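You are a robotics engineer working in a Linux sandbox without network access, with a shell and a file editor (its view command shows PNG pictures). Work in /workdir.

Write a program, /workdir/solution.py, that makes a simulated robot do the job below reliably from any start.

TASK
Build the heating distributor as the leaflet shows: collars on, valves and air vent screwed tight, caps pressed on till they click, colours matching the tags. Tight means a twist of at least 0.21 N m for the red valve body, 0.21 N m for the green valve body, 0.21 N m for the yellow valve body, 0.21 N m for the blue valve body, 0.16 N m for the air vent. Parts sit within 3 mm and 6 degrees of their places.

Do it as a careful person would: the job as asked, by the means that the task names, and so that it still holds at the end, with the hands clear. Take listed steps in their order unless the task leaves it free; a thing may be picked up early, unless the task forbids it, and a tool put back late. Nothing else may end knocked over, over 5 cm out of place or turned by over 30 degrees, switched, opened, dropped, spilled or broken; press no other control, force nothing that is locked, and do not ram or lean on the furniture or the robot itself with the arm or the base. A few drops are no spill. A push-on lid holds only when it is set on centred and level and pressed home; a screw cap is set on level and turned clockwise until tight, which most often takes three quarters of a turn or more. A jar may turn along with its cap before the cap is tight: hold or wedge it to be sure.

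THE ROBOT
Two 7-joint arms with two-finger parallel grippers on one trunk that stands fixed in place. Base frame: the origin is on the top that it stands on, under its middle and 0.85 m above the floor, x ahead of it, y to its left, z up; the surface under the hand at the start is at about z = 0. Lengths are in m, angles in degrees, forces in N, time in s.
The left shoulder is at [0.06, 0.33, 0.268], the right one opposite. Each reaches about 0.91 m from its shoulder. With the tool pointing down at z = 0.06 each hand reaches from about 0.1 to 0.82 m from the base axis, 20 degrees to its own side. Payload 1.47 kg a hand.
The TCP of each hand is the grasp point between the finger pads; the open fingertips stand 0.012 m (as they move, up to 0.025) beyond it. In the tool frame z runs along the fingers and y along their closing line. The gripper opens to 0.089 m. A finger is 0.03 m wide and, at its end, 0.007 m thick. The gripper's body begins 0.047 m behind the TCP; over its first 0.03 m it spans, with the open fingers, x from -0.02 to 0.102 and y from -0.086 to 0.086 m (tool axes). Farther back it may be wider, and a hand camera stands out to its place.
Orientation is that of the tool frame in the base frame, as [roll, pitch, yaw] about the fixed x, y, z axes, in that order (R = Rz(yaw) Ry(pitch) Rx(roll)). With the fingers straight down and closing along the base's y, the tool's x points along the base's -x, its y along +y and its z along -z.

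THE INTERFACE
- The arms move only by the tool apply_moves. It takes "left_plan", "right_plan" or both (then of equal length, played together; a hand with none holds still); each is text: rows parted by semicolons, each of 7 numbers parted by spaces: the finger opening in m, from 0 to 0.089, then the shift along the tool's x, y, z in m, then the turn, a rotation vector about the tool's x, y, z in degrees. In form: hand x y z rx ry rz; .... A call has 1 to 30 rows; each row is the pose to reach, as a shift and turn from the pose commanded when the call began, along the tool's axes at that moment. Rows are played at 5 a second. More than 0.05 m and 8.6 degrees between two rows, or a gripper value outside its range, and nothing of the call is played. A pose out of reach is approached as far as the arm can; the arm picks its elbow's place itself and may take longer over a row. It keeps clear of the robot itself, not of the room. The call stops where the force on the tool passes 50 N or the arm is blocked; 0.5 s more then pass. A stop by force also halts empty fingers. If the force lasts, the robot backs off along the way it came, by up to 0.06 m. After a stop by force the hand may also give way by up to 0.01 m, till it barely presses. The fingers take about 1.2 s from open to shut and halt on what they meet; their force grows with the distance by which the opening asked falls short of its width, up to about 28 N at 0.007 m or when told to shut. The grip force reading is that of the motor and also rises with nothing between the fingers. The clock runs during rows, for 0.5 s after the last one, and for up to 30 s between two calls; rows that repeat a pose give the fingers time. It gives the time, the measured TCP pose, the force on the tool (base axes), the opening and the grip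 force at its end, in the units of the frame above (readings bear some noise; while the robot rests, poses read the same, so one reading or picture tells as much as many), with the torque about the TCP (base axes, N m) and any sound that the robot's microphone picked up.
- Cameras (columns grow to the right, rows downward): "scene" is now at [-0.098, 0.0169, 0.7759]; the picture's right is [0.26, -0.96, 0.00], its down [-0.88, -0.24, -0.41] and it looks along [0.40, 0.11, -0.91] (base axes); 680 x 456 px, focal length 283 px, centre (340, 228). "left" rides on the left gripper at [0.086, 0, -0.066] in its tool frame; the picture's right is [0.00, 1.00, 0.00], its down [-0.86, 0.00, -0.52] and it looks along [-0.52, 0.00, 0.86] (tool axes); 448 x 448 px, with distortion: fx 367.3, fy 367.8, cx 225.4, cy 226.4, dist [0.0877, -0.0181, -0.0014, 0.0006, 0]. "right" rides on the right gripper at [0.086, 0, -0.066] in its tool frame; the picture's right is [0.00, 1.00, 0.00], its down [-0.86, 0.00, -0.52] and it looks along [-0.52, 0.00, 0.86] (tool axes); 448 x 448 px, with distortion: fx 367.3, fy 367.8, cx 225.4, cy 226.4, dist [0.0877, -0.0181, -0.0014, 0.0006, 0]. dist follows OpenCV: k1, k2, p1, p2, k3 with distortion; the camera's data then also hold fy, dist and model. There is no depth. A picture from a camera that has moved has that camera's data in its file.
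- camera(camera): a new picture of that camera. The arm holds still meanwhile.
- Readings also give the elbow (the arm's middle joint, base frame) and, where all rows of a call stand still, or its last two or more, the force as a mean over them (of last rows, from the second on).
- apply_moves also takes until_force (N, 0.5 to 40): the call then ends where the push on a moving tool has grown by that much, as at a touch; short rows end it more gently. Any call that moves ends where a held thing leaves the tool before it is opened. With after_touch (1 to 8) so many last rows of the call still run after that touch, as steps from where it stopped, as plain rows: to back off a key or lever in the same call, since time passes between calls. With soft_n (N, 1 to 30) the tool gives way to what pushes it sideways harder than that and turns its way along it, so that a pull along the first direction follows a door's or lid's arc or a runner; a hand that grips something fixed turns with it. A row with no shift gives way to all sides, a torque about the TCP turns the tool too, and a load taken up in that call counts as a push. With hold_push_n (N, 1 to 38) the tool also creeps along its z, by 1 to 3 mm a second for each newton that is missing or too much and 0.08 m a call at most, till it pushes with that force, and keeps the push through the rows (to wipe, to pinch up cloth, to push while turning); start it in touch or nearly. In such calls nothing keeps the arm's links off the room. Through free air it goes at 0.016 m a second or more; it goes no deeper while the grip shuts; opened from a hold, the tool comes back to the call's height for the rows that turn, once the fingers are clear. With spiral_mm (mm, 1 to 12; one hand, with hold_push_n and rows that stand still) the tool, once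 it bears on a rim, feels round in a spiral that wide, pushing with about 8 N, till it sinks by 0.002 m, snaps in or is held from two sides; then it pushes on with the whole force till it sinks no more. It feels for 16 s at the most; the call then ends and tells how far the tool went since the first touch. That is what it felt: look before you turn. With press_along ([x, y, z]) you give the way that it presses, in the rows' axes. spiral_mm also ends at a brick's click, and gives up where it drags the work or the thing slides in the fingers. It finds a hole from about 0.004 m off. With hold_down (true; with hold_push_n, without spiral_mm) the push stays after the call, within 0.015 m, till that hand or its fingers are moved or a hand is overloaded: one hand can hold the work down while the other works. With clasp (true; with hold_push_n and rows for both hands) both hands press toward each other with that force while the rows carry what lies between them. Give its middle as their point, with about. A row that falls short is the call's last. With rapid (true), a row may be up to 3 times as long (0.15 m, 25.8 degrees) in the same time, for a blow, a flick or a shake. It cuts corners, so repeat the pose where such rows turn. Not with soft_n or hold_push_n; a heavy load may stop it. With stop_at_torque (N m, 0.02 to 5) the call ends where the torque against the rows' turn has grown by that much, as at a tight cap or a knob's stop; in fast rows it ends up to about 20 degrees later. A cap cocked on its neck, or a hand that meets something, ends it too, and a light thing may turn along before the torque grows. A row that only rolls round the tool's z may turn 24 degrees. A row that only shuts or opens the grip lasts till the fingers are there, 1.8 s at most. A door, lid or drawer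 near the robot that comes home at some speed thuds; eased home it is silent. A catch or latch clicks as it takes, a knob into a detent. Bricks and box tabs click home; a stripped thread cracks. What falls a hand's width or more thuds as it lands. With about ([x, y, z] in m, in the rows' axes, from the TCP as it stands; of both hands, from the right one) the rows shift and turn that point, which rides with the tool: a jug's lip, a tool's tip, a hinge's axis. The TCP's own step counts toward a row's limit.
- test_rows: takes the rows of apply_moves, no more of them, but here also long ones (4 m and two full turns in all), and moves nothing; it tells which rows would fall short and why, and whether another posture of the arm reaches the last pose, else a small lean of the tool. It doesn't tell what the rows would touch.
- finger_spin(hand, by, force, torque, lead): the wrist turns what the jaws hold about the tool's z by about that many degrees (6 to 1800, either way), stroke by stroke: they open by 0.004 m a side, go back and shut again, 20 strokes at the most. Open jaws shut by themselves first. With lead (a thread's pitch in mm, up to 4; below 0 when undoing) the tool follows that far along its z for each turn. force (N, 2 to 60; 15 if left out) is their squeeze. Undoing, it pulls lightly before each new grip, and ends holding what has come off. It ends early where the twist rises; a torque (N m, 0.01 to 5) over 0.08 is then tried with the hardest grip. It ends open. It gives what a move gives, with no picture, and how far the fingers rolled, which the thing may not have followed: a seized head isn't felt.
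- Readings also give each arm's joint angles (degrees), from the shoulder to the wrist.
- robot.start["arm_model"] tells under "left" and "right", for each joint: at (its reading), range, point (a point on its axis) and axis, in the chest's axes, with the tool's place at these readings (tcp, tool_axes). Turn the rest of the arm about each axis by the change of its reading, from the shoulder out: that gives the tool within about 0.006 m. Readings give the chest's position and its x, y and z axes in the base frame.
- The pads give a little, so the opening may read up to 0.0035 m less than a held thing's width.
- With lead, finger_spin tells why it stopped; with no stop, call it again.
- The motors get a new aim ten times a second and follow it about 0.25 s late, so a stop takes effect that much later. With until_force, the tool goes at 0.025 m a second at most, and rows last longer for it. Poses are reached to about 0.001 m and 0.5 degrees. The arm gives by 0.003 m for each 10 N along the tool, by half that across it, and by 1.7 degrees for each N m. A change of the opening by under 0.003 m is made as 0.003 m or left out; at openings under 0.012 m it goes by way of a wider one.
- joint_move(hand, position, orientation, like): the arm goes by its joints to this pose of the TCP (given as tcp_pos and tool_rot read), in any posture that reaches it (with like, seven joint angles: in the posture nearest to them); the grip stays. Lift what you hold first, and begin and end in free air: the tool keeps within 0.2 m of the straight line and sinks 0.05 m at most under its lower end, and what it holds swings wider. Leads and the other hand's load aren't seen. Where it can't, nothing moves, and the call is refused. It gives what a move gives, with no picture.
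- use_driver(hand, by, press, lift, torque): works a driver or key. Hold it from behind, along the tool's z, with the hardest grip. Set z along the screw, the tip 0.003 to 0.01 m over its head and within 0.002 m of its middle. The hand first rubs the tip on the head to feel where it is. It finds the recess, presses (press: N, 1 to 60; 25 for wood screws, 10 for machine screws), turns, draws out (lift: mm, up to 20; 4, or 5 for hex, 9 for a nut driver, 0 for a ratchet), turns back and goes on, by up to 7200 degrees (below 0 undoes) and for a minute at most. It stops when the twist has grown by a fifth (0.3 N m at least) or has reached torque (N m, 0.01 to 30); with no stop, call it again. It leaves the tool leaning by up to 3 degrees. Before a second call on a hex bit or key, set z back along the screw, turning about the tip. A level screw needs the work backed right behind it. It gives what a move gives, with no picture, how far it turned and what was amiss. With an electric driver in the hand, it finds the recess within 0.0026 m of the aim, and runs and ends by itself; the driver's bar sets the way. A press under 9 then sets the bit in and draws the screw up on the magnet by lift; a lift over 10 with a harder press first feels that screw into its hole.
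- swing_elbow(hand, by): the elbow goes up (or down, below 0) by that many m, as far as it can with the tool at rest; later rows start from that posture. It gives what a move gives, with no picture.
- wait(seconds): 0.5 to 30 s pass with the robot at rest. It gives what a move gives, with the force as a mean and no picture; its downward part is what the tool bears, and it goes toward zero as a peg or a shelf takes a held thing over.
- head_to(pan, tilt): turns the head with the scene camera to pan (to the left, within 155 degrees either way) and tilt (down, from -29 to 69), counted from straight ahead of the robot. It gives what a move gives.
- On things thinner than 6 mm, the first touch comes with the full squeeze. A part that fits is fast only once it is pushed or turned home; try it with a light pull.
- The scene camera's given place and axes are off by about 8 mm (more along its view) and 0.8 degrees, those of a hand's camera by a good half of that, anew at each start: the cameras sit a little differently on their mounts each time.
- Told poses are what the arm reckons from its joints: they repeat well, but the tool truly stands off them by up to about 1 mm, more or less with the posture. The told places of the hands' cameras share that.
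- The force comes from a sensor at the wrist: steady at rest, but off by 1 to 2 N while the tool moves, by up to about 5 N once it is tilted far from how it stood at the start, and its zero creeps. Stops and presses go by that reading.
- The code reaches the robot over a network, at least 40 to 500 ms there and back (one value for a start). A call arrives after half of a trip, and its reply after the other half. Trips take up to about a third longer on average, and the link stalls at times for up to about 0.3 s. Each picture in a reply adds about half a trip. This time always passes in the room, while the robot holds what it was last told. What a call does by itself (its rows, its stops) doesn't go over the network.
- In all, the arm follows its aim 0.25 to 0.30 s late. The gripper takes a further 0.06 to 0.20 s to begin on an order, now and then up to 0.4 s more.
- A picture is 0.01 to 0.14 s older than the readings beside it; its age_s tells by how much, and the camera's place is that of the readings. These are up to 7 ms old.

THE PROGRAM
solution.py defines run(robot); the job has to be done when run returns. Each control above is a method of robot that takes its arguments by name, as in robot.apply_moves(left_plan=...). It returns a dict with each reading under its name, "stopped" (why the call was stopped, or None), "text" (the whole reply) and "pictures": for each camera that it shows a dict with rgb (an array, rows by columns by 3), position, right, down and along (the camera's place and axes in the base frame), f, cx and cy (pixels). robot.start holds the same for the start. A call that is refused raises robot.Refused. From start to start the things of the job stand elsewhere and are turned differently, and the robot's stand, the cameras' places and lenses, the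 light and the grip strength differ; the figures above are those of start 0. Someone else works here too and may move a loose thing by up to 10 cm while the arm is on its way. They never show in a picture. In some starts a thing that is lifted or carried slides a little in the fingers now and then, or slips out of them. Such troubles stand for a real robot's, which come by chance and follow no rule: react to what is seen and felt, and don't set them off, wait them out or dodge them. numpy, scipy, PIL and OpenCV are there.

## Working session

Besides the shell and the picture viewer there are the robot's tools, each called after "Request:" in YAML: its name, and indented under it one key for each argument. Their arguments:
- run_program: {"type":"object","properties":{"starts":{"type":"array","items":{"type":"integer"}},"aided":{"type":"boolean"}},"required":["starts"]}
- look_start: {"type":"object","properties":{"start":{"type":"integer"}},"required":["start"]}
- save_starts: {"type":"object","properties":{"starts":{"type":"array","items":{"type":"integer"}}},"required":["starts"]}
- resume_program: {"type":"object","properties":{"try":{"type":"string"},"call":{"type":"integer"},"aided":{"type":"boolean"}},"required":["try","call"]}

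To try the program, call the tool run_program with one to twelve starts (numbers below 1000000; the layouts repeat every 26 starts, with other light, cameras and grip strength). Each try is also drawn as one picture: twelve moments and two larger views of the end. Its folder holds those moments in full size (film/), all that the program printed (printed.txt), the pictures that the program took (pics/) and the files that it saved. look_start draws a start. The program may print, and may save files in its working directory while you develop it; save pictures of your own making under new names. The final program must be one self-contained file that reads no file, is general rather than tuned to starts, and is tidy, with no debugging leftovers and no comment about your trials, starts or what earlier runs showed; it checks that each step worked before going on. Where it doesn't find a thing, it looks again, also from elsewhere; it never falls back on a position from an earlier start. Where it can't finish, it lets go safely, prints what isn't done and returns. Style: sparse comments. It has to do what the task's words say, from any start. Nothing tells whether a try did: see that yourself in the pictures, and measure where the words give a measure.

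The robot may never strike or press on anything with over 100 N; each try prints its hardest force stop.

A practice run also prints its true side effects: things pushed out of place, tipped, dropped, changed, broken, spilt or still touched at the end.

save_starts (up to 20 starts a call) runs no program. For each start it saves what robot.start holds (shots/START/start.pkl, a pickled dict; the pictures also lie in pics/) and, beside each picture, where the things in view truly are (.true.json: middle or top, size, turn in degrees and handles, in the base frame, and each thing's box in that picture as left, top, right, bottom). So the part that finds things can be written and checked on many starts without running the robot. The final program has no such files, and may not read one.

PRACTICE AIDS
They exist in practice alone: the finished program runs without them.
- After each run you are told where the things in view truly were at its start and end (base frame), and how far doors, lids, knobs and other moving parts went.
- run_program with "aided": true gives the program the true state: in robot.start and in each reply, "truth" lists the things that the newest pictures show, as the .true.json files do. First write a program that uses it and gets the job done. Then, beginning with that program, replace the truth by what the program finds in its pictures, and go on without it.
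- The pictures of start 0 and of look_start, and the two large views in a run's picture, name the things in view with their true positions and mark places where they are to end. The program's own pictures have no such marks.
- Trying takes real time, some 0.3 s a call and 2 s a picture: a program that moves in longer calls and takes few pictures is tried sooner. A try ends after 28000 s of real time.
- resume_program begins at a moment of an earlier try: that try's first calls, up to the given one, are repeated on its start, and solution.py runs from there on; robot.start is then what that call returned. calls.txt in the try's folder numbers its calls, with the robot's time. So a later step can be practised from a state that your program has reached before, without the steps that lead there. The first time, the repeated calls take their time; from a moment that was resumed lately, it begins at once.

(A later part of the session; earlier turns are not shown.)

```bash
cd /workdir; cat src/h_job.py
```

```text
# ---------------------------------------------------------------- the job

Pick = namedtuple("Pick", "arm part grasps ways user")


class Job:
    def __init__(self, robot):
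        self.link, self.bench = Link(robot), Bench()
        self.arms = left, right = Arm(self.link, "left"), Arm(self.link, "right")
        left.other, right.other = right, left
        self.busy, self.lost = set(self.arms), np.zeros(3)
        self.searches = self.in_vain = 0

    def nearest(self, point):
        return sorted(self.arms, key=lambda arm: flat_distance(arm.chain.shoulder, point))

    def park(self, arm):
        postures = (np.r_[PARKED, roll] for roll in sorted(range(-120, 121, 40), key=lambda roll: abs(roll - arm.q[6])))
        arm.travel([Way(0, 0, arm.chain.pose(q), q) for q in postures], self.bench.aloft)
        self.busy.discard(arm)

    def use(self, arm):
        if arm.other in self.busy:
            self.park(arm.other)
        self.busy.add(arm)

    def peer(self, arm, target, distance, dip, headings):
        """A picture of the target from one of these headings; None if the arm can't get there."""
        self.use(arm)
        aloft = self.bench.aloft
        ways = arm.ways([[look_pose(target, distance, heading, dip)] for heading in headings], aloft, aloft)
        if not ways:
            return None
        arm.travel(ways, aloft)
        return arm.look()

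    # ------------------------------------------------------------ looking round

    def sweep(self, x, ys):
        views = [self.peer(self.nearest((x, y))[0], vec(x, y, 0), 0.44, 88, range(-90, 91, 15)) for y in ys]
        return [view for view in views if view]

    def survey(self):
        bench, views = self.bench, []
        for x, ys in ((0.27, (-0.5, -0.28, -0.06, 0.14, 0.36, 0.58, 0.78)), (0.24, np.arange(0.7, -0.65, -0.21)),
                      (0.31, np.arange(-0.6, 0.9, 0.16))):
            views += self.sweep(x, ys)
            bench.bar, quality = find_bar(bench.shape, views)
            trays = [pose for quality, pose in find_trays(views)[:2] if quality > 0.58]
            print("survey", round(quality, 2), bench.bar.p.round(3), bearing(bench.bar.R[:, 0]).round(), [t.p.round(3) for t in trays], file=LOG)  #dbg
            if quality > 0.45 and len(trays) == 2:
                break
        else:
            raise Trouble("the bar and the two trays were not found")
        bench.trays = trays
        for arm in self.nearest(self.nearest(bench.bar.p)[0].chain.shoulder * -1):
            if flat_distance(arm.chain.shoulder, bench.bar.p) < 0.66:
                views += self.calibrate(arm)
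        bench.tags, lead = read_tags(bench.bar, views)
        for distance in (0.24, 0.3, 0.35):
            if lead < 0.3:
                headings = bearing(bench.bar.R[:, 1]) + np.arange(-45, 46, 15)
                view = self.peer(self.nearest(bench.bar.p)[0], bench.bar.p, distance, 62, headings)
                views += [view] if view and bench.follow_bar(view) else []
                bench.tags, lead = read_tags(bench.bar, views)
        print("tags", bench.tags, round(lead, 2), file=LOG)  #dbg
        if lead < 0.15:
            raise Trouble("the tags could not be read")
        return views

    def calibrate(self, arm):
        """Finds how the hand's camera sits, from pictures of the bar taken from several sides."""
        bench, side = self.bench, np.sign(arm.chain.shoulder[1])
        for attempt in range(3):
            outward, views = bearing(bench.bar.p - arm.chain.shoulder) + 20 * attempt, []
            for heading, distance, dip in ((-75, 0.27, 75), (-15, 0.23, 58), (45, 0.23, 60),
                                           (105, 0.27, 80), (160, 0.27, 70), (15, 0.32, 85)):
                if len(views) < 4:
                    headings = outward + side * heading + vec(-15, 0, 15)
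                    view = self.peer(arm, bench.bar.p + TUBE_Z * Z, distance, dip, headings)
                    views += [view] if view else []
            if len(views) < 3:
                return []
            bar, shape = bench.bar, bench.shape
            x = fit(shape, views, lambda x: [(v.told @ nudge(x[3:])).inverse @ bar @ on_table(*x[:3]) for v in views],
                    (0.006, 0.006, 2, 0.004, 0.004, 0.008, 0.4, 0.4, 0.4), (12, 9, 6, 4, 3, 2, 1.5, 1, 1))
            arm.mount.fix, bench.bar = nudge(x[3:]), bar @ on_table(*x[:3])
            print("calib", arm.side, (x * vec(1e3, 1e3, 1, 1e3, 1e3, 1e3, 1, 1, 1)).round(1), [round(agreement(shape, v, bench.bar), 2) for v in views], file=LOG)  #dbg
            if min(agreement(shape, view, bench.bar) for view in views) > 0.45:
                arm.mount.measured = True
                return views
            arm.mount.fix = Pose()
            self.seek_bar(arm)
        raise Trouble(f"the {arm.side} camera could not be calibrated")

    def seek_bar(self, arm):
        bench, views = self.bench, []
        for shift in (0, 0.12, -0.12, 0.25, -0.25):
            view = self.peer(arm, vec(0.26, bench.bar.p[1] + shift, 0), 0.42, 88, range(0, 360, 30))
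            if view:
                views.append(view)
                pose, quality = find_bar(bench.shape, views)
                if quality > 0.45:
                    bench.bar = pose
                    return
        raise Trouble("the bar was not found")

    def search(self, kinds):
        """Looks for missing parts, first where one was lost, from another height and side each time."""
        bench, self.searches, self.in_vain = self.bench, self.searches + 1, self.in_vain + 1
        distance, dip, x = ((0.4, 88, 0.27), (0.3, 75, 0.3), (0.3, 80, 0.14), (0.36, 65, 0.25))[(self.in_vain - 1) % 4]
        near, missing = self.lost * vec(1, 1, 0), sum(map(bench.missing, kinds))
        places = [vec(x, y, 0) for y in np.arange(-0.6, 0.95, 0.45 * distance) if y > bench.leaflet.pose.p[1] + 0.2]
        for place in [near] + sorted(places, key=lambda place: flat_distance(place, near)):
            for arm in self.nearest(place):
                view = self.peer(arm, place, distance, dip, 70 * self.searches + np.arange(-75, 76, 25))
                if view:
                    print("   search", place.round(2), [(p.kind.name, p.middle.round(3).tolist(), p.pose.axis.round(1).tolist(), round(p.merit, 2)) for p in self.review(view) if p.kind in kinds], "call", CALLS[0], file=LOG); break  #dbg
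                    self.review(view)
                    break
            if sum(map(bench.missing, kinds)) < missing:
                self.in_vain = 0
                return

    def review(self, view):
        bench = self.bench
        if view.mount.measured:
            bench.follow_trays([view])
            tube = bench.bar(np.outer(np.linspace(-0.15, 0.15, 10), X) + TUBE_Z * Z)
            if view.shows(view.project(tube)).mean() > 0.45:
                bench.follow_bar(view)
        return bench.note(view)

    # ------------------------------------------------------------ taking and putting down

    def strain_at(self, arm, seat):
        """How hard it is for the arm to work at the seat."""
        top = self.bench.bar((seat.x, 0, 0))
        paths = [[Pose(top + z * Z, tool_axes(heading)) for z in (CARRY_Z, 0.11)] for heading in range(0, 360, 30)]
        return np.sort(arm.strain(paths, ROOM))[1] if arm.mount.measured else np.inf

    def plan(self, parts, fits, least):
        """The easiest of the parts to take, and how; fits pairs the arms with the seats that they can work at."""
        bench = self.bench
        solids = {part: bench.solids(part, fringe=least > 0) for part in parts}
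        ranked = [(clear_grasps(part, solids[part], least), part) for part in parts]
        ranked = sorted((entry for entry in ranked if entry[0]),
                        key=lambda entry: entry[0][0].toll + 30 * entry[1].handled - 60 * min(entry[1].merit, 0.3))
        for options, part in ranked:
            users = [arm for arm in self.arms if any(user is arm and seat.kind is part.kind for user, seat in fits)]
            for arm in sorted(self.nearest(part.middle), key=lambda arm: arm not in users):
                self.use(arm)
                for batch in (options[:40], options[40:240]):
                    tolls = vec(*(grasp.toll for grasp in batch))
                    tolls += 15 * min(part.handled, 4) * arm.random.random(len(batch))
                    paths = approaches([grasp.pose for grasp in batch], [part.middle] * len(batch), bench.aloft)
                    ways = arm.ways(paths, solids[part], bench.aloft, tolls)
                    if ways:
                        return Pick(arm, part, batch, ways, arm.other if users == [arm.other] else arm)
        return None

    def take(self, plan, least):
        """Looks at the part from above, grips it and lifts it; returns the grasp used."""
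        bench, arm, part = self.bench, plan.arm, plan.part
        part.handled, self.lost = part.handled + 1, part.middle
        grasp = plan.grasps[arm.travel(plan.ways, bench.aloft).index]
        seen = [p for p in self.review(arm.look()) if p.kind is part.kind and p.overlaps(part) and p.merit > 0]
        print("   hover", part.kind.name, [(round(p.merit, 2), (1000 * (p.middle - part.middle)).round(1).tolist()) for p in seen], file=LOG)  #dbg
        if not seen:
            raise Trouble(f"the {part.kind.name} is not where it was")
        part = seen[0]
        bench.forget(part)
        bench.parts.append(part)
        solids = bench.solids(part, fringe=least > 0)
        options = [g for g in clear_grasps(part, solids, least - 0.001, grasp.pose) if g.toll < grasp.toll + 60]
        options.sort(key=lambda g: g.toll + 0.5 * turn_between(g.pose, grasp.pose))
        grasp = next((g for g in options if arm.can_follow([backed(g.pose, HOVER_Z), g.pose], solids)), None)
        if grasp is None:
            raise Trouble(f"there is no room for the fingers at the {part.kind.name}")
        print("   grasp", arm.side[0], plan.user.side[0], part.kind.name, part.middle.round(4), part.pose.axis.round(2), "toll", round(grasp.toll), "room", round(grasp.room * 1e3, 1), "open", round(grasp.opening, 4), "tilt", round(angle_between(grasp.pose.axis, -Z)), grasp.flips, file=LOG)  #dbg
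        part.failed.append(grasp.pose)
        arm.settle(backed(grasp.pose, HOVER_Z - 0.01), grasp.opening)
        idle = arm.weight
        touched = arm.feel(grasp.pose.p, 0.024, 5, grasp.pose.axis)
        if not arm.is_at(grasp.pose, 0.0025 if touched else 0.004, 4):
            raise Trouble(f"the fingers did not get round the {part.kind.name}")
        arm.grip(0)
        at_grip, width = arm.pose, arm.width
        if not max(grasp.width - 0.008, 0.002) < width < grasp.width + 0.0035:
            raise Trouble(f"the {part.kind.name} was not gripped")
        self.try_lift(arm, part, idle)
        arm.held, arm.gripped = Part(part.kind, centred(at_grip.inverse @ part.pose, part.kind)), width
        arm.held.handled = part.handled - 1
        bench.forget(part)
        self.withdraw(arm)
        self.check_hold(arm)
        return grasp

    def try_lift(self, arm, part, idle):
        """Lifts the gripped part a little, and sets it back if it brings something heavy along."""
        low = arm.pose
        if arm.slide(low + -0.012 * low.axis, 0.006):
            raise Trouble(f"the {part.kind.name} did not come up")
        print("   lift", round(arm.weight - idle, 1), file=LOG)  #dbg
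        if arm.weight - idle > 2.3:
            self.link.call("wait", seconds=0.5)
            if arm.weight - idle > 2.3:
                arm.slide(low, 0.004)
                part.snags += 1
                if part.snags > 1:
                    raise Impasse(f"a {part.kind.name} is jammed on something and can't be lifted by itself")
                raise Trouble(f"the {part.kind.name} is caught on something")

    def withdraw(self, arm):
        """Lifts the hand clear of everything on the table."""
        pose = arm.pose
        if pose.p[2] < 0.07 and pose.axis[2] < -0.8 and arm.slide(backed(pose, 0.09)):
            raise Trouble(f"the {arm.side} hand was stopped as it drew back")
        arm.rise(CARRY_Z if arm.held else max(HOVER_Z, CARRY_Z if pose.axis[2] > -0.8 else 0))

    def placings(self, arm, tip, taker):
        """Ways to set the held part on a free spot where the taker can pick it up well, and the tool's poses there."""
        bench, held = self.bench, arm.held
        kind, solids = held.kind, bench.solids()
        closing = arm.pose.R[:, 1]
        tool = Pose(R=aligning(closing, closing * vec(1, 1, 0)) @ turn(closing, tip) @ arm.pose.R)
        axis = (tool @ held.pose).axis
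        lying = abs(axis[2]) < 0.7
        tool = Pose(R=aligning(axis, unit(axis * vec(1, 1, 0)) if lying else np.sign(axis[2]) * Z) @ tool.R)
        tool = tool + ((kind.width if lying else kind.height) / 2 * Z - tool(held.middle))
        options = [(Pose(spot, turn(Z, yaw)) @ tool, gap)
                   for spot, gap in bench.free_spots() for yaw in range(0, 360, 20)]
        options = [options[i] for i in arm.random.permutation(len(options))[:900]]
        ends, gaps = [end for end, _ in options], vec(*(gap for _, gap in options))
        then = [next_grasp(Part(kind, end @ held.pose), arm.random.uniform(0, 360)) for end in ends]
        room = hand_room(ends, arm.width + 0.014, solids)
        if taker:
            room = np.minimum(room, hand_room(then, kind.girth + 0.012, solids))
        good = np.flatnonzero(room > 0.003)[:300]
        tolls = 4000 * np.maximum(0.012 - room[good], 0) + 2000 * np.maximum(0.02 - gaps[good], 0)
        if taker:
            paths = approaches([then[i] for i in good], [ends[i](held.middle) for i in good], bench.aloft)
            tolls += taker.strain(paths, solids)
        ends, tolls = [ends[i] for i in good[np.isfinite(tolls)]], tolls[np.isfinite(tolls)]
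        paths = [[end + (CARRY_Z + 0.01 - end.p[2]) * Z, end + 0.08 * Z, end] for end in ends]
        return arm.ways(paths, solids, bench.aloft, tolls), ends

    def put_down(self, arm, flip, user):
        """Sets the held part down for the user, tipped up by a quarter turn if flip."""
        bench, held = self.bench, arm.held
        for tip, taker in product((90, 0) if flip else (0,), (user, user.other, None)):
            ways, ends = self.placings(arm, tip, taker)
            if ways:
                break
        way = arm.travel(ways, bench.aloft)
        end = ends[way.index]
        print("   put", tip, taker and taker.side, "at", end(held.middle).round(3), "tool z", end.axis.round(2), "cost", round(way.cost), file=LOG)  #dbg
        self.check_hold(arm)
        arm.settle(way.pose, within=0.002)
        if not arm.feel(end.p + 0.02 * Z, 0, 6):
            arm.settle(end + 0.02 * Z, within=0.002)
            arm.feel(end.p - 0.005 * Z, 0.025, 4)
        self.check_hold(arm)
        print("      down", round(1e3 * (arm.pose.p[2] - end.p[2]), 1), file=LOG)  #dbg
        if arm.pose.p[2] > end.p[2] + 0.012:
< truncated lines 266-311 >
        axis = (arm.pose @ held.pose).axis
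        tool = Pose(R=aligning(axis, Z) @ arm.pose.R)
        tool = tool + (stud - tool(held.pose.p))
        arm.settle(tool + max(seat.entry + 0.012, CLEAR_Z) * Z)
        if arm.feel(tool.p + (seat.entry + 0.008) * Z, 0, 5):
            return False
        # Each miss tells where the stud is not, and a touch on its chamfer that it is near.
        spots = 0.0004 * vec(*product(range(-12, 13), range(-12, 13), [0]))
        belief, heights = (1 + (np.linalg.norm(spots, axis=1) / 0.0015) ** 2) ** -2.0, []
        for _ in range(8):
            aim = tool + spots[np.argmax(belief)]
            arm.settle(aim + (seat.entry + 0.007) * Z, within=0.0015)
            touched = arm.feel(aim.p + (seat.start - 0.006) * Z, 0.04, 6)
            foot = arm.pose(held.pose.p)
            print("   set_on", held.kind.name, "x", seat.x, "aim", (1e3 * spots[np.argmax(belief)][:2]).round(1), "at", (1e3 * (foot - stud)).round(1), "touched", touched, "stud", stud.round(4), file=LOG)  #dbg
            self.check_hold(arm)
            if not touched or not seat.start - 0.004 < foot[2] < seat.entry + 0.004:
                break
            if foot[2] < seat.start + min(0.55 * (seat.entry - seat.start), 0.005):
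                seat.state, seat.z, arm.held = SET_ON, np.clip(foot[2], seat.home, seat.start + 0.001), None
                return True
            heights = sorted(heights + [foot[2] - seat.entry])
            if len(heights) > 3 and heights[-1] - heights[-3] < 0.0005 and abs(heights[-2]) > 0.0014:
                # A picture leaves open how far along its line of sight the part sits; the stud's flat top tells.
                sight = held.middle - CAMERA_AT
                held.pose += sight * heights[-2] / -(arm.pose.R @ sight)[2]
                break
            off = flat_distance(spots.T, foot - stud)
            if foot[2] < seat.entry - 0.0007:
                belief *= 0.02 + ramp(off, 0.0006, 0.0014) * ramp(off, 0.003, 0.002)
            else:
                belief *= 0.02 + ramp(off, 0.001, 0.0022)
            arm.rise(aim.p[2] + seat.entry + 0.007)
        return False

    def upright_at(self, arm, seat, tips, opening):
        """The tool straight over the seat at its present heading, with the fingertips at this height."""
        return Pose(self.bench.bar((seat.x, 0, tips + fingertip(opening))), tool_axes(heading_of(arm.pose)))

    def regrip(self, arm, seat, height, opening, back):
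        """Lets go, rolls back, and takes hold again this far up the part; returns the idle torque."""
        arm.grip(opening)
        if arm.roll(max(arm.arc(self.bench.solids(seat.x), opening)[0], -back)):
            raise Trouble("the hand was stopped as it rolled back")
        arm.settle(self.upright_at(arm, seat, seat.z + height, seat.kind.girth), within=0.001)
        idle = arm.twist
        arm.grip(0)
        if not -0.003 < arm.width - seat.kind.girth < 0.007:
            raise Trouble(f"the {seat.kind.name} is not on its stud")
        return idle

    def screw(self, arm, seat):
        """Turns the part in, stroke by stroke, and tightens it."""
        kind, solids = seat.kind, self.bench.solids(seat.x)
        loose, turned, stops = kind.girth + 0.009, 0, 0
        while turned < 2500 and stops < 6:
            arm.slide(arm.pose + -0.0015 * Z)
            before, ahead = heading_of(arm.pose), arm.arc(solids, loose)[1]
            stopped = arm.roll(ahead, stop_at_torque=0.1)
            stroke = (before - heading_of(arm.pose) + 10) % 360 - 10
            turned, seat.z = turned + max(stroke, 30), max(seat.z - kind.pitch * stroke / 360, seat.home)
            print("   stroke", round(stroke), "of", ahead, "stopped", stopped, "T", arm.read("ft_torque"), "F", arm.read("contact_force"), "z", arm.pose.p[2].round(4), "total", round(turned), file=LOG)  #dbg
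            if stopped or arm.twist > 0.1:
                stops += 1
                if self.tighten(arm, seat):
                    arm.grip(loose + 0.005)
                    seat.z = seat.home
                    return
            self.regrip(arm, seat, kind.hold + 0.001, loose, 330)
        raise Trouble(f"the {kind.name} does not get tight")

    def tighten(self, arm, seat):
        """Small turns until the wrist reads well over the twist asked for; a valve is held by its flats.

        A torque stop leaves the hand springing back, so plain steps come last."""
        kind, goal = seat.kind, 1.6 * seat.kind.tight
        height, opening, steps = (0.006, 0.04, 32) if kind.sort == "valve" else (kind.hold, kind.girth + 0.009, 9)
        ahead = arm.arc(self.bench.solids(seat.x), opening)[1]
        idle = self.regrip(arm, seat, height, opening, max(110 - ahead, 0))
        if not arm.roll(30, 1, stop_at_torque=0.1) and arm.twist - idle < 0.08:
            return False
        twists = [arm.twist - idle]
        while twists[-1] < goal and len(twists) <= steps:
            arm.roll(np.clip((goal + 0.04 - twists[-1]) / 0.1, 1, 2))
            twists.append(arm.twist - idle)
        print("      twists", np.round(twists, 2).tolist(), "w", arm.width, file=LOG)  #dbg
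        return max(twists[-3:]) > 1.3 * kind.tight

    def press(self, arm, seat):
        """Presses the cap home with the shut fingertips."""
        top = seat.home + seat.kind.height
        for attempt in range(3):
            if attempt == 0:
                arm.rise(top + 0.018 + fingertip(0))
            above = self.upright_at(arm, seat, top + 0.014, 0)
            arm.settle(above)
            arm.grip(0)
            self.link.heard = ""
            arm.play([(0, 0, 0, z, 0, 0, 0) for z in np.r_[0.004, np.arange(0.008, 0.034, 0.0015)]], until_force=38)
            print("   press", repr(self.link.heard), "tips", round(arm.pose.p[2] - 0.025, 4), "F", arm.read("contact_force"), file=LOG)  #dbg
            if "snap" in self.link.heard or "click" in self.link.heard:
                seat.z = seat.home
                return
        raise Trouble(f"the {seat.kind.name} did not click")

    def fasten(self, arm, seat):
        if seat.kind.pitch:
            self.screw(arm, seat)
        else:
            arm.grip(seat.kind.girth + 0.012)
            if seat.kind.sort == "cap":
                self.press(arm, seat)
        self.withdraw(arm)
        self.verify(arm, seat)

    def verify(self, arm, seat):
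        """Looks whether the part is home, and from other sides before believing that it is not."""
        bench, states = self.bench, []
        for swing in (0, 60, -120):
            view = arm.look() if not swing else self.peer(
                arm, bench.bar(seat.pose.p + 0.015 * Z), 0.2, 50, heading_of(arm.pose) + swing + np.arange(-45, 46, 15))
            if view and bench.follow_bar(view):
                states.append(bench.inspect(view, seat))
                if states[-1] == DONE:
                    break
        seat.state = max(states, default=SET_ON)
        if seat.state != DONE:
            seat.z = seat.start
            raise Trouble(f"the {seat.kind.name} is not home")

    def revisit(self, seat):
        """Goes back to a part that is set on but not yet fastened."""
        bench, kind = self.bench, seat.kind
        arm = min(self.arms, key=lambda arm: self.strain_at(arm, seat))
        self.use(arm)
        solids, opening, tips = bench.solids(seat.x), kind.girth + 0.012, seat.z + kind.hold + 0.001
        point = bench.bar((seat.x, 0, tips + fingertip(opening)))
        lows = [Pose(point, tool_axes(heading)) for heading in range(0, 360, 15)]
        tolls = 3000 * np.maximum(0.01 - hand_room(lows, opening, solids), 0) + 20 * arm.random.random(len(lows))
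        arm.travel(arm.ways([[backed(low, CARRY_Z), low] for low in lows], solids, bench.aloft, tolls), bench.aloft)
        view = arm.look()
        if not bench.follow_bar(view):
            return self.seek_bar(arm)
        if kind is COLLAR or bench.inspect(view, seat) == EMPTY:
            return self.verify(arm, seat)
        low = self.upright_at(arm, seat, tips, opening)
        arm.settle(backed(low, CARRY_Z - 0.005), opening)
        if kind.pitch:
            if arm.feel(low.p, 0.03, 5):
                raise Trouble(f"the fingers met something at the {kind.name}")
            self.regrip(arm, seat, kind.hold + 0.001, opening, 330)
        self.fasten(arm, seat)

    # ------------------------------------------------------------ the steps

    def advance(self, seats):
        """One move towards filling these seats."""
        bench = self.bench
        for seat in seats:
            if seat.state == SET_ON:
                return self.revisit(seat)
        empty = [seat for seat in seats if seat.state == EMPTY]
        kinds = {seat.kind for seat in empty}
        parts = [part for part in bench.parts if part.kind in kinds]
        if not parts or any(map(bench.missing, kinds)) and not self.in_vain:
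            if self.in_vain >= 8:
                raise Impasse(f"a {next(filter(bench.missing, kinds)).name} can't be found")
            return self.search(kinds)
        strains = {(arm, seat): self.strain_at(arm, seat) for arm in self.arms for seat in empty}
        fits = {(arm, seat) for (arm, seat), strain in strains.items() if strain < strains[arm.other, seat] + 70}
        if not fits:
            raise Trouble(f"neither arm reaches the place of the {empty[0].kind.name}")
        blockers = [other for other in bench.parts if other not in parts
                    and any(flat_distance(other.middle, part.middle) < 0.07 for part in parts)]
        for choice, least in ((parts, 0.0015), (blockers, 0.0015), (parts, -0.001)):
            plan = self.plan(choice, fits, least)
            if plan:
                break
        else:
            for part in parts:
                bench.forget(part)
            raise Trouble(f"the fingers can't get at the {parts[0].kind.name}")
        grasp = self.take(plan, least)
        arm, kind = plan.arm, plan.part.kind
        centric = angle_between(grasp.pose.axis, -Z) < 5 and abs(arm.held.middle[0]) < 0.002
        places = [seat for seat in empty if seat.kind is kind and (arm, seat) in fits]
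        if places and arm.holds_upright and grasp.width == kind.girth and (centric or not kind.pitch):
            self.fasten(arm, self.mount(arm, places))
        else:
            self.put_down(arm, grasp.flips, plan.user)

    def empty_hand(self, arm, anywhere):
        if arm.lost_hold:
            self.lost, self.in_vain, arm.held = arm.pose.p, 0, None
        if arm.held and anywhere:
            arm.feel(arm.pose.p * vec(1, 1, 0), 0.04, 4)
            self.lost, self.in_vain, arm.held = arm.pose.p, 0, None
        if not arm.held and arm.opening == 0 and arm.pose.p[2] < HOVER_Z - 0.02:
            arm.grip(min(arm.width + 0.012, OPEN))
        self.withdraw(arm)
        if arm.held:
            self.put_down(arm, False, arm)

    def recover(self):
        """Brings both hands up, empty."""
        for arm in self.arms:
            for attempt in range(4):
                try:
                    self.empty_hand(arm, attempt > 2)
                    break
                except Trouble as trouble:
                    print(trouble)
                    print("TROUBLE in recover", trouble, "call", CALLS[0], file=LOG)  #dbg

    def take_stock(self):
        bench, views = self.bench, self.survey()
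        bench.seats, self.lost = leaflet_seats(bench.tags), bench.bar.p
        bench.follow_trays([view for view in views if view.mount.measured])
        for view in views:
            if any(viewing([view], tray.p, 260) for tray in bench.trays):
                bench.note(view)
        print("parts", [(p.kind.name, p.middle.round(3).tolist(), round(p.merit, 2)) for p in bench.parts], file=LOG)  #dbg

    def build(self):
        self.take_stock()
        for sort in ("collar", "valve", "air vent", "cap"):
            seats = [seat for seat in self.bench.seats if seat.kind.sort == sort]
            for _ in range(10 + 6 * len(seats)):
                if all(seat.state == DONE for seat in seats):
                    break
                try:
                    print("t", self.link.reading["clock"], "call", CALLS[0], [s.state for s in self.bench.seats], file=LOG)  #dbg
                    self.advance(seats)
                except Trouble as trouble:
                    print(f"{trouble}; trying again")
                    print("TROUBLE", trouble, "call", CALLS[0], file=LOG)  #dbg
                    if STOP_AT_TROUBLE(trouble): return  #dbg
                    self.recover()
            else:
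                return

    def leave(self):
        self.recover()
        for arm in list(self.busy):
            self.park(arm)


def centred(pose, kind):
    """A part's pose in the tool's frame once the jaws have squared it up."""
    part, axis = Part(kind, pose), pose.axis
    square = unit(axis * (vec(1, 0, 1) if abs(axis[1]) < 0.7 else Y))
    R = aligning(axis, square) @ pose.R
    return Pose(part.middle * vec(1, abs(part.middle[1]) > 0.008, 1) - R[:, 2] * kind.height / 2, R)


def measure_held(arm, view, lead):
    """Finds how the part sits between the fingers, and tells whether that is clear.

    A slip is believed only where it fits the picture better by lead."""
    held, local = arm.held, view.pose.inverse @ arm.pose
    kind, middle, fits = held.kind, held.middle, []
    rolls = (0, 30) if kind.pitch else (0,)
    narrow, wide = (0.0015, 0.001, 0.0006, 1), (0.003, 0.001, 0.003, 5)
    for (slip, spread), roll in product(((0, narrow), (0, wide), (0.005, wide)), rolls):
        def place(x):
            about_middle = Pose(middle + (x[0], x[1], x[2] + slip), turn(Y, x[3]))
            return about_middle @ (held.pose + -middle) @ Pose(R=turn(Z, roll + x[4]))

        x = fit(kind.shape, [view], lambda x: [local @ place(x)], (*spread, 15 if kind.pitch else 0.1),
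                (7, 5, 3, 2, 1.3, 1))
        fits.append((agreement(kind.shape, view, arm.pose @ place(x)), place(x), x + (0, 0, slip, 0, roll)))
    steady, slipped = (max(some, key=lambda entry: entry[0]) for some in (fits[:len(rolls)], fits[len(rolls):]))
    moved = abs(slipped[2][2]) > 0.002 or abs(slipped[2][3]) > 3
    quality, pose, _ = slipped if moved and slipped[0] > steady[0] + lead else steady
    print("   held", kind.name, [(round(f[0], 2), (f[2] * vec(1e3, 1e3, 1e3, 1, 1)).round(1).tolist()) for f in (steady, slipped)], "SLIP" if pose is slipped[1] else "", file=LOG)  #dbg
    if quality > 0.3:
        held.pose = pose
    return quality > 0.3


def run(robot):
    job = Job(robot)
    for stage in (job.build, job.leave):
        try:
            stage()
        except (Trouble, Impasse) as trouble:
            print(trouble)
    seats = job.bench.seats
    undone = [seat.kind.name for seat in seats if seat.state != DONE] if seats else ["everything"]
    print("Not done: " + ", ".join(undone) if undone else "The distributor is built.")
```

```bash
cd /workdir; cat src/g_bench.py; cat dev/lib.py; ls runs/034_start388508/pics | head -70
```

```text
# ---------------------------------------------------------------- what is known of the bench

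# Keep-out zones of the workplace: the things along the back, the wall, the camera's pole and the shelves overhead.
ROOM = [box((0.425, -2, 0), (1, 2, 0.035)), box((0.48, -2, 0), (1, 2, 0.27)), box((0.6, -2, 0), (1, 2, 1)),
        cylinder(0.06, 0, 0.85, Pose((-0.02, 0, 0))), box((0, 0.3, 0.69), (1, 2, 1)), box((0.38, -2, 0.87), (1, 2, 1))]
# Low things stand here in places only; where there is no other way, the hand feels its way in.
FRINGE = [box((0.42, -2, 0), (1, 2, 0.072)), box((0.442, -2, 0), (1, 2, 0.108))]
LEAFLET_Z, CLEAR_Z, HOVER_Z, CARRY_Z = 0.275, 0.138, 0.175, 0.195
EMPTY, SET_ON, DONE = range(3)


class Seat:
    """A place on the bar, with the heights of the part's foot: entering, set on and home."""

    def __init__(self, kind, x, entry, start, home):
        self.kind, self.x, self.entry, self.start, self.home = kind, x, entry, start, home
        self.state, self.z, self.misses = EMPTY, start, 0

    @property
    def pose(self):
        return Pose((self.x, 0, self.z))


def leaflet_seats(tags):
    return [*(Seat(COLLAR, x, STUD_Z, BOSS_Z, BOSS_Z) for x in STUD_X),
            *(Seat(VALVES[tag], x, STUD_Z, 0.082, 0.076) for x, tag in zip(STUD_X, tags)),
            Seat(VENT, VENT_X, VENT_STUD_Z, 0.072, 0.0653),
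            *(Seat(CAPS[tag], x, 0.123, 0.113, 0.1105) for x, tag in zip(STUD_X, tags))]


def read_tags(bar, views):
    """The tags' colours from the inlet on, and the lead of that reading over the next best."""
    patch = np.array([(x, y, 0) for x in np.linspace(-0.016, 0.016, 9) for y in np.linspace(-0.009, 0.009, 7)])
    votes, weights = np.zeros((4, 4)), np.full(4, 0.1)
    for view, (i, x) in product(views, enumerate(STUD_X)):
        tag = bar @ tag_pose(x)
        facing, uv = unit(view.pose.p - tag.p) @ tag.axis, view.project(tag(patch))
        if facing > 0.3 and view.shows(uv).all():
            votes[i] += [facing * sample(view.paints[colour], uv).mean() for colour in COLOURS]
            weights[i] += facing
    ranked = sorted((sum(votes[i, c] / weights[i] for i, c in enumerate(order)), order)
                    for order in permutations(range(4)))
    return [COLOURS[c] for c in ranked[-1][1]], ranked[-1][0] - ranked[-2][0]


class Bench:
    def __init__(self):
        self.bar, self.tags = None, COLOURS
        self.trays, self.parts, self.seats, self.cluttered = [], [], [], []

    @property
    def shape(self):
        """The bar with what is on it; the flats of what is screwed on may face anywhere."""
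        prisms = bar_prisms(self.tags)
        for seat in self.seats:
            if seat.state != EMPTY:
                prisms += seat.kind.prisms(seat.pose)
        return Shape(prisms)

    @property
    def leaflet(self):
        """The leaflet leans back beyond the tray on the right."""
        edge = min(tray(TRAY.points)[:, 1].min() for tray in self.trays) - 0.008
        return box((0, edge - 0.47, 0), (0.2, edge, 0.36), Pose((0.15, 0, 0), turn(Y, 36)))

    @property
    def aloft(self):
        """What the arms keep clear of on their way."""
        if not self.trays:
            return ROOM + [box((0.14, -2, 0), (1, 2, LEAFLET_Z))]
        return ROOM + [self.leaflet, box((0, -2, 0), (1, 2, CLEAR_Z))]

    def solids(self, *without, fringe=True):
        solids = ROOM + [self.leaflet] + FRINGE * fringe
        solids += [box(low - (0.001, 0.001, 0), high + (0.001, 0.001, 0), tray)
                   for tray in self.trays for low, high in tray_rims()]
        solids += [box((-0.156, -0.031, 0), (0.156, 0.049, 0.053), self.bar),
                   box((-0.156, -0.018, 0), (0.156, 0.018, BOSS_Z), self.bar)]
        solids += [box((x - 0.011, -0.065, 0), (x + 0.011, 0.065, 0.003), self.bar) for x in FEET_X]
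        solids += [cylinder(0.009, BOSS_Z, STUD_Z, self.bar @ Pose((x, 0, 0)))
                   for x in (*STUD_X, VENT_X) if x not in without]
        mounted = [Part(s.kind, self.bar @ s.pose) for s in self.seats if s.state != EMPTY and s.x not in without]
        return solids + [solid for part in self.parts + mounted if part not in without for solid in part.solids()]

    def floor(self, point):
        return TRAY_FLOOR if any((np.abs(tray.inverse(point)[:2]) < TRAY_HALF).all() for tray in self.trays) else 0.0

    def wanted(self, kind):
        return sum(seat.kind is kind and seat.state == EMPTY for seat in self.seats)

    def missing(self, kind):
        return max(self.wanted(kind) - sum(part.kind is kind and part.merit > 0.05 for part in self.parts), 0)

    def follow_bar(self, view):
        """Brings the bar's place up to date; tells whether it was found about where it stood."""
        shape, fits = self.shape, []
        for shift in (0, -0.058, 0.058):
            pose = fit_flat(shape, [view], self.bar @ Pose((shift, 0, 0)), (9, 6, 4, 2.5, 1.5, 1))
            fits.append((agreement(shape, view, pose) - 0.04 * bool(shift), pose))
        quality, pose = max(fits, key=lambda entry: entry[0])
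        print("   bar", np.round([f[0] for f in fits], 2), "moved", (1000 * self.bar.inverse(pose.p)[:2]).round(1), file=LOG)  #dbg
        if quality > 0.45:
            self.bar = pose
        return quality > 0.45

    def inspect(self, view, seat):
        """The seat's state as this view shows it."""
        kind, shape, fits = seat.kind, seat.kind.shape, []
        if kind is COLLAR:
            shape = Shape(shape.prisms, shape.solid + [rod("brass", 0.018, 0, 0.022)])
        spread = (0.0005, 0.0005, 0.003, 15 if kind.pitch else 0.1)
        for roll in (0, 30) if kind.pitch else (0,):
            def place(x):
                return self.bar @ Pose((seat.x + x[0], x[1], seat.z + x[2]), turn(Z, roll + x[3]))

            x = fit(shape, [view], lambda x: [view.pose.inverse @ place(x)], spread, (6, 4, 2.5, 1.5, 1))
            fits.append((agreement(shape, view, place(x)), seat.z + x[2] - seat.home))
        quality, height = max(fits)
        # The boss under a collar has a collar's outline, so there the paint decides.
        facing = bearing(self.bar.inverse(view.pose.p) - seat.pose.p)
        wall = [(seat.pose @ Pose(R=turn(Z, facing + a)))((0.015, 0, z))
                for a in range(-50, 51, 20) for z in (0.003, 0.005, 0.007)]
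        black = sample(view.paints["black"], view.project(self.bar(wall))).mean()
        there = black > 0.22 if kind is COLLAR else quality > 0.48
        print("   inspect", kind.name, "edge", round(quality, 2), "paint", round(sample(view.paints["black"], view.project(self.bar(wall))).mean(), 2), "dz", round(height * 1e3, 1), file=LOG)  #dbg
        return EMPTY if not there else SET_ON if height > 0.003 else DONE

    def follow_trays(self, views):
        """Only views that between them show a tray's whole rim are used, as shadows mislead otherwise."""
        for i, tray in enumerate(self.trays):
            shown = [view.shows(view.project(tray(TRAY.points))) for view in views]
            if np.any(shown, 0).mean() > 0.85:
                near = [view for view, rim in zip(views, shown) if rim.mean() > 0.3]
                pose = fit_flat(TRAY, near, tray, (4, 2.5, 1.5, 1), (0.004, 0.004, 1))
                found = [(np.mean([agreement(TRAY, view, pose) for view in near]), pose)]
                for quality, pose in found if found[0][0] > 0.5 else find_trays(near):
                    if quality > 0.5 and flat_distance(pose.p, tray.p) < 0.12:
                        self.trays[i] = pose
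                        break

    def note(self, view):
        """Brings the loose parts up to date, and returns those that this view shows."""
        kinds = list(dict.fromkeys(seat.kind for seat in self.seats if seat.state == EMPTY))
        covered = [self.bar(prism.corners) for prism in self.shape.solid if prism.corners[:, 2].max() > 0.005]
        seen = [part for part in find_parts(view, kinds, self.floor, covered, self.parts)
                if clearance(part.balls(0)[None], [self.leaflet])[0] > 0]
        for part in seen:
            part.merit += 0.5 * (0.4 - np.linalg.norm(part.middle - view.pose.p)) - 0.15 * (not view.mount.measured)
        for part in self.parts:
            in_view = view.shows(view.project(part.middle + 0.03 * vec(X, -X, Y, -Y))).all()
            if in_view and not any(part.overlaps(s) and s.kind is part.kind for s in seen):
                part.merit -= 0.3
        for part in seen:
            rivals = [old for old in self.parts if old.overlaps(part)]
            for old in rivals:
                if old.kind is part.kind:
                    part.failed, part.handled, part.snags = old.failed, old.handled, old.snags
            if all(old.merit < part.merit + 0.2 for old in rivals):
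                self.parts = [old for old in self.parts if old not in rivals] + [part]
        kept = []
        for part in sorted(self.parts, key=lambda part: -part.merit):
            if part.merit > (-0.2 if sum(k.kind is part.kind for k in kept) < self.wanted(part.kind) else 0.2):
                kept.append(part)
        self.parts = kept
        return seen

    def forget(self, part):
        self.parts = [old for old in self.parts if not old.overlaps(part)]

    def free_spots(self):
        ends = [tray(TRAY.points)[:, 1] for tray in self.trays]
        xs, ys = np.arange(0.17, 0.37, 0.025), np.arange(np.min(ends), np.max(ends), 0.025)
        grid = vec(*product(xs, ys, [0.01], [0.034]))
        clutter = [cylinder(0.035, 0, 0.05, Pose(spot)) for spot in self.cluttered]
        gap = clearance(grid[:, None], self.solids() + clutter)
        return [(vec(x, y, self.floor(vec(x, y, 0))), g) for (x, y, _, _), g in zip(grid, gap) if g > 0]


# ---------------------------------------------------------------- grasps

Grasp = namedtuple("Grasp", "pose width toll flips opening room", defaults=(None, None))


def pinch(point, lowest, width, heading, tilt, lean=0):
    """The tool's pose with its pads on the point and their lowest corner at this height."""
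    R = tool_axes(heading, tilt, lean)
    depth = (point[2] - lowest - 0.015 * abs(R[2, 0]) - (width / 2 + 0.012) * abs(R[2, 1])) / -R[2, 2]
    return Pose(point + R[:, 2] * (depth - fingertip(width)), R)


def bite(pose, part):
    """How far the fingertips' edge reaches under the axis of a lying part, where that is at its full girth."""
    kind = part.kind
    edge = pose(np.outer(np.linspace(-0.015, 0.015, 31), X) + fingertip(kind.girth) * Z)
    shoulder = max(z1 for _, width, _, z1, *taper in kind.pieces if width >= kind.girth and not taper)
    return (part.middle[2] - edge[part.pose.inverse(edge)[:, 2] < shoulder, 2]).max(initial=0)


def grasps(part):
    """The ways to take a part, each with a toll for what makes it second best."""
    kind, axis, middle = part.kind, part.pose.axis, part.middle
    if abs(axis[2]) > 0.7:
        foot = middle - kind.height / 2 * Z
        point, lowest = foot + (kind.hold + min(0.008, kind.height / 2)) * Z, foot[2] + kind.hold
        styles = [(0, 0, 0), (12, 0, 30), (-12, 0, 30)]
        styles += [(0, shift, 2500 * abs(shift)) for shift in (-0.008, -0.004, 0.004, 0.008)]
        styles += [] if kind is COLLAR else [(24, 0, 40), (-24, 0, 40)]
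        for heading, (tilt, shift, toll) in product(range(0, 360, 10), styles):
            toll += 100 * (axis[2] < 0 or bool(toll and kind.pitch))
            yield Grasp(pinch(point, lowest, kind.girth, heading, tilt) @ Pose(shift * X), kind.girth, toll, False)
        for heading in range(0, 360, 10) if axis[2] < 0 else ():
            yield Grasp(pinch(middle, foot[2] + 0.002, kind.girth, heading, -35), kind.girth, 0, True)
        # A collar that is hemmed in is taken by its wall, with a finger's corner in the bore.
        for heading, side in product(range(0, 360, 15), (-1, 1)) if kind is COLLAR else ():
            R = tool_axes(heading, 40)
            yield Grasp(Pose(foot + 0.0035 * Z - R @ (-0.0143, side * 0.0116, fingertip(0)), R), 0.007, 130, False)
        return
    floor = middle[2] - kind.width / 2
    slants = [(0, 0), (15, 0), (-15, 0), (0, 14), (0, -14), *product((8, -8), (12, -12))]
    for lowest, shift in product((0.002, 0.0095), (0, -0.006, 0.006, 0.012)):
        along = 0.47 * kind.height + shift
        point, toll = part.pose(along * Z), 1500 * abs(shift) + 3000 * (lowest - 0.002)
        width = 0.0323 if kind.sort == "valve" else kind.girth
        for tilt in (-35, -29, -23):
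            pose = pinch(point, floor + lowest, width, bearing(-axis), tilt)
            depth = bite(pose, part)
            # Once the part is tipped up, the hand has to stay off the table.
            if 470 * along - tilt > 39 and depth > 0.0005:
                yield Grasp(pose, width, toll + 35 + tilt + 12000 * max(0.003 - depth, 0), True)
        for way, (tilt, lean) in product((axis, -axis), slants if lowest < 0.005 else slants[:1]):
            pose = pinch(point, floor + lowest, width, bearing(way), tilt, lean)
            yield Grasp(pose, width, toll + 110 + abs(tilt) + 3 * abs(lean), False)
    for lowest, side in product((0.002, 0.0095), (-90, 90)):
        by_ends = pinch(middle, floor + lowest, kind.height, bearing(axis) + side, 0)
        yield Grasp(by_ends, kind.height, 170 + 3000 * lowest, False)


def next_grasp(part, heading):
    """The grasp that brings a part on: from straight above if it stands, else one that can tip it up."""
    kind, axis, middle = part.kind, part.pose.axis, part.middle
    if axis[2] > 0.7:
        return pinch(middle, middle[2] - kind.height / 2 + kind.hold, kind.girth, heading, 0)
    if axis[2] < -0.7:
        return pinch(middle, middle[2] - kind.height / 2 + 0.002, kind.girth, heading, -35)
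    return pinch(middle, middle[2] - kind.width / 2 + 0.002, kind.girth, bearing(-axis), -29 if kind.pitch else -35)


def approaches(poses, middles, aloft):
    """The paths to these grasps, each beginning with a look from straight above the part if there is room."""
    above = [Pose((*middle[:2], HOVER_Z), tool_axes(heading_of(pose))) for pose, middle in zip(poses, middles)]
    return [[hover if room > 0.002 else backed(pose, HOVER_Z), backed(pose, HOVER_Z), pose]
            for pose, hover, room in zip(poses, above, hand_room(above, 0.045, aloft) if poses else ())]


def clear_grasps(part, solids, least, like=None):
    """The grasps that leave the hand this much room, each with the best opening to come in with."""
    options = [grasp for grasp in grasps(part) if like is None or turn_between(grasp.pose, like) < 35]
    found = []
    for width in {grasp.width for grasp in options}:
        alike = [grasp for grasp in options if grasp.width == width]
        ends = [grasp.pose for grasp in alike]
        entries = [pose + -back * pose.axis for pose in ends for back in (0, 0.012, 0.03, 0.07)]
        plays = vec(0.002, 0.0035, 0.005, 0.007)
        room = vec(*(hand_room(entries, width + 2 * play, solids).reshape(len(alike), -1).min(1) for play in plays))
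        room = np.minimum(room, hand_room(ends, width, solids))
        for grasp, gaps in zip(alike, room.T):
            best = np.argmax(np.minimum(gaps, plays) + 0.01 * plays)
            margin = min(gaps[best], plays[best])
            if margin > least:
                toll = grasp.toll + 4000 * (0.007 - margin) + 20000 * max(0.003 - margin, 0)
                toll += 45 * sum(abs(grasp.pose.R[:, 1] @ failed.R[:, 1]) > 0.94 for failed in part.failed)
                found.append(grasp._replace(toll=toll, opening=width + 2 * plays[best], room=margin))
    return sorted(found, key=lambda grasp: grasp.toll)
import pickle,glob,sys,time,os
PARTS=[f for f in sorted(glob.glob('/workdir/src/*.py'))]
for _f in PARTS: exec(compile(open(_f).read(),_f,'exec'))
def load(run,fixed=False):
    P=pickle.load(open(f'/workdir/runs/{run}/pics.pkl','rb')); M={c:Mount() for c in ('left','right','scene')}; V=[]
    for p in P:
        v=View(p,M[p['cam']]); v.tag,v.cam,v.truth=p['tag'],p['cam'],p.get('truth') or []
        if p['cam']!='scene':
            tool=Pose(*p['tool']) if 'tool' in p else v.told@Pose(CAMERA_AT,np.array([[0,1,0],[-0.8557,0,-0.5174],CAMERA_ALONG]).T).inverse
            v.tool=tool; v.block(moved_balls(tool,finger_balls(p.get('opening',0.089))))
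        V.append(v)
    if fixed:
        for c,(p,R,m) in pickle.load(open('/workdir/dev/gt.pkl','rb'))[run]['fix'].items(): M[c].fix,M[c].measured=Pose(p,R),m
    return V,M
def truths(V):
    T={}
    for v in V:
        for t in v.truth: T[(t['name'],tuple(t['centre']))]=t
    return list(T.values())
def true_bar(V):
    t=[t for t in truths(V) if 'distributor' in t['name']][0]; return Pose(vec(*t['centre'])*vec(1,1,0),turn(Z,t['yaw']))
def overlay(view,items,sc=2,base=None):
    im=cv2.resize(view.rgb if base is None else base,None,fx=sc,fy=sc,interpolation=cv2.INTER_CUBIC).copy()
    for shape,pose in items:
        loc=view.pose.inverse@pose; pts,st=shape.outline(loc.inverse.p)
        if not len(pts): continue
        uv=view.pixels(loc(pts)); ok=view.shows(uv)
        for u in uv[ok]: cv2.circle(im,tuple(np.round(((u+0.5)*sc-0.5)*16).astype(int).tolist()),12,(255,0,255),-1,cv2.LINE_AA,4)
    return im
def sheet(ims,cols,out='/tmp/m.png',sc=1):
    H=max(i.shape[0] for i in ims);W=max(i.shape[1] for i in ims); rows=(len(ims)+cols-1)//cols
    M=np.zeros((rows*H,cols*W,3),np.uint8)
    for k,i in enumerate(ims): M[k//cols*H:k//cols*H+i.shape[0],k%cols*W:k%cols*W+i.shape[1]]=i if i.ndim==3 else i[...,None]
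    if sc!=1: M=cv2.resize(M,None,fx=sc,fy=sc,interpolation=cv2.INTER_AREA)
    cv2.imwrite(out,M[...,::-1])
RUNS=['010_start0','010_start13']+[f'011_start{s}' for s in (2,3,5,7,9,11,16,20)]
def kind_of(name):
    if 'collar' in name: return COLLAR
    if 'air vent' in name: return VENT
    if 'valve body' in name: return VALVES[name.split()[0]]
    if 'valve cap' in name: return CAPS[name.split()[0]]
def calib(V,M,sel=lambda v:v.tag=='bar'):
    bar=true_bar(V); S=Shape(bar_prisms(COLOURS))
    for cam in ('left','right'):
        vs=[v for v in V if sel(v) and v.cam==cam]
        if len(vs)<3: continue
        place=lambda x:[(v.told@nudge(x[3:])).inverse@Pose(bar.p+(x[0],x[1],0),turn(Z,x[2])@bar.R) for v in vs]
        x=fit(S,vs,place,[.005,.005,2,.004,.004,.008,.4,.4,.4],(8,6,4,3,2,1.5,1,1)); M[cam].fix=nudge(x[3:]); M[cam].measured=True
def crop(view,p,items,r=0.045,size=300):
    uv=view.project(p); k=view.focal[0]/view.pose.inverse(p)[2]; sc=size/(2*r*k)
    A=np.array([[sc,0,size/2-sc*uv[0]],[0,sc,size/2-sc*uv[1]]]); im=cv2.warpAffine(view.rgb,A,(size,size),flags=cv2.INTER_CUBIC)
    for shape,pose in items:
        loc=view.pose.inverse@pose; pts,st=shape.outline(loc.inverse.p)
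        if len(pts):
            for u in view.pixels(loc(pts)): cv2.circle(im,tuple(np.round((A@np.r_[u,1])*16).astype(int).tolist()),12,(255,0,255),-1,cv2.LINE_AA,4)
    return im
LOG=open('/dev/null','w'); CALLS=[0]
KINDS=[COLLAR,VENT,*VALVES.values(),*CAPS.values()]; K={k.name:k for k in KINDS}
def metas(run):
    out=[]
    with open(f'/workdir/runs/{run}/meta.pkl','rb') as f:
        while True:
            try: out.append(dict(pickle.load(f),n=len(out)))
            except Exception: return out
import functools,json
@functools.cache
def _place(f): return np.array(json.load(open(f[:-4]+'.json'))['position'])
def view_of(run,m,ms=None):
    files=sorted(glob.glob(f'/workdir/runs/{run}/pics/*_*.png'),key=lambda f:int(os.path.basename(f).split('_')[0]))
    f=min((x for x in files if x.endswith(m['cam']+'.png')),key=lambda x:(np.abs(_place(x)-m['pic']['position']).max()>2e-4,abs(files.index(x)-m['n']-1)))
    mount=Mount(); mount.fix=Pose(*m['fix']); mount.measured=m['measured']
    v=View(dict(m['pic'],rgb=cv2.imread(f)[...,::-1].copy()),mount); v.tool=Pose(*m['tool']); v.block(moved_balls(v.tool,finger_balls(m['opening']))); return v
000_left.json
000_left.png
000_right.json
000_right.png
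000_scene.json
000_scene.png
006_right.json
006_right.png
008_right.json
008_right.png
010_right.json
010_right.png
014_left.json
014_left.png
016_left.json
016_left.png
019_left.json
019_left.png
022_left.json
022_left.png
025_left.json
025_left.png
027_left.json
027_left.png
029_left.json
029_left.png
032_left.json
032_left.png
035_right.json
035_right.png
038_right.json
038_right.png
040_right.json
040_right.png
043_right.json
043_right.png
045_right.json
045_right.png
047_right.json
047_right.png
050_right.json
050_right.png
055_left.json
055_left.png
057_left.json
057_left.png
059_left.json
059_left.png
062_left.json
062_left.png
065_left.json
065_left.png
067_left.json
067_left.png
```

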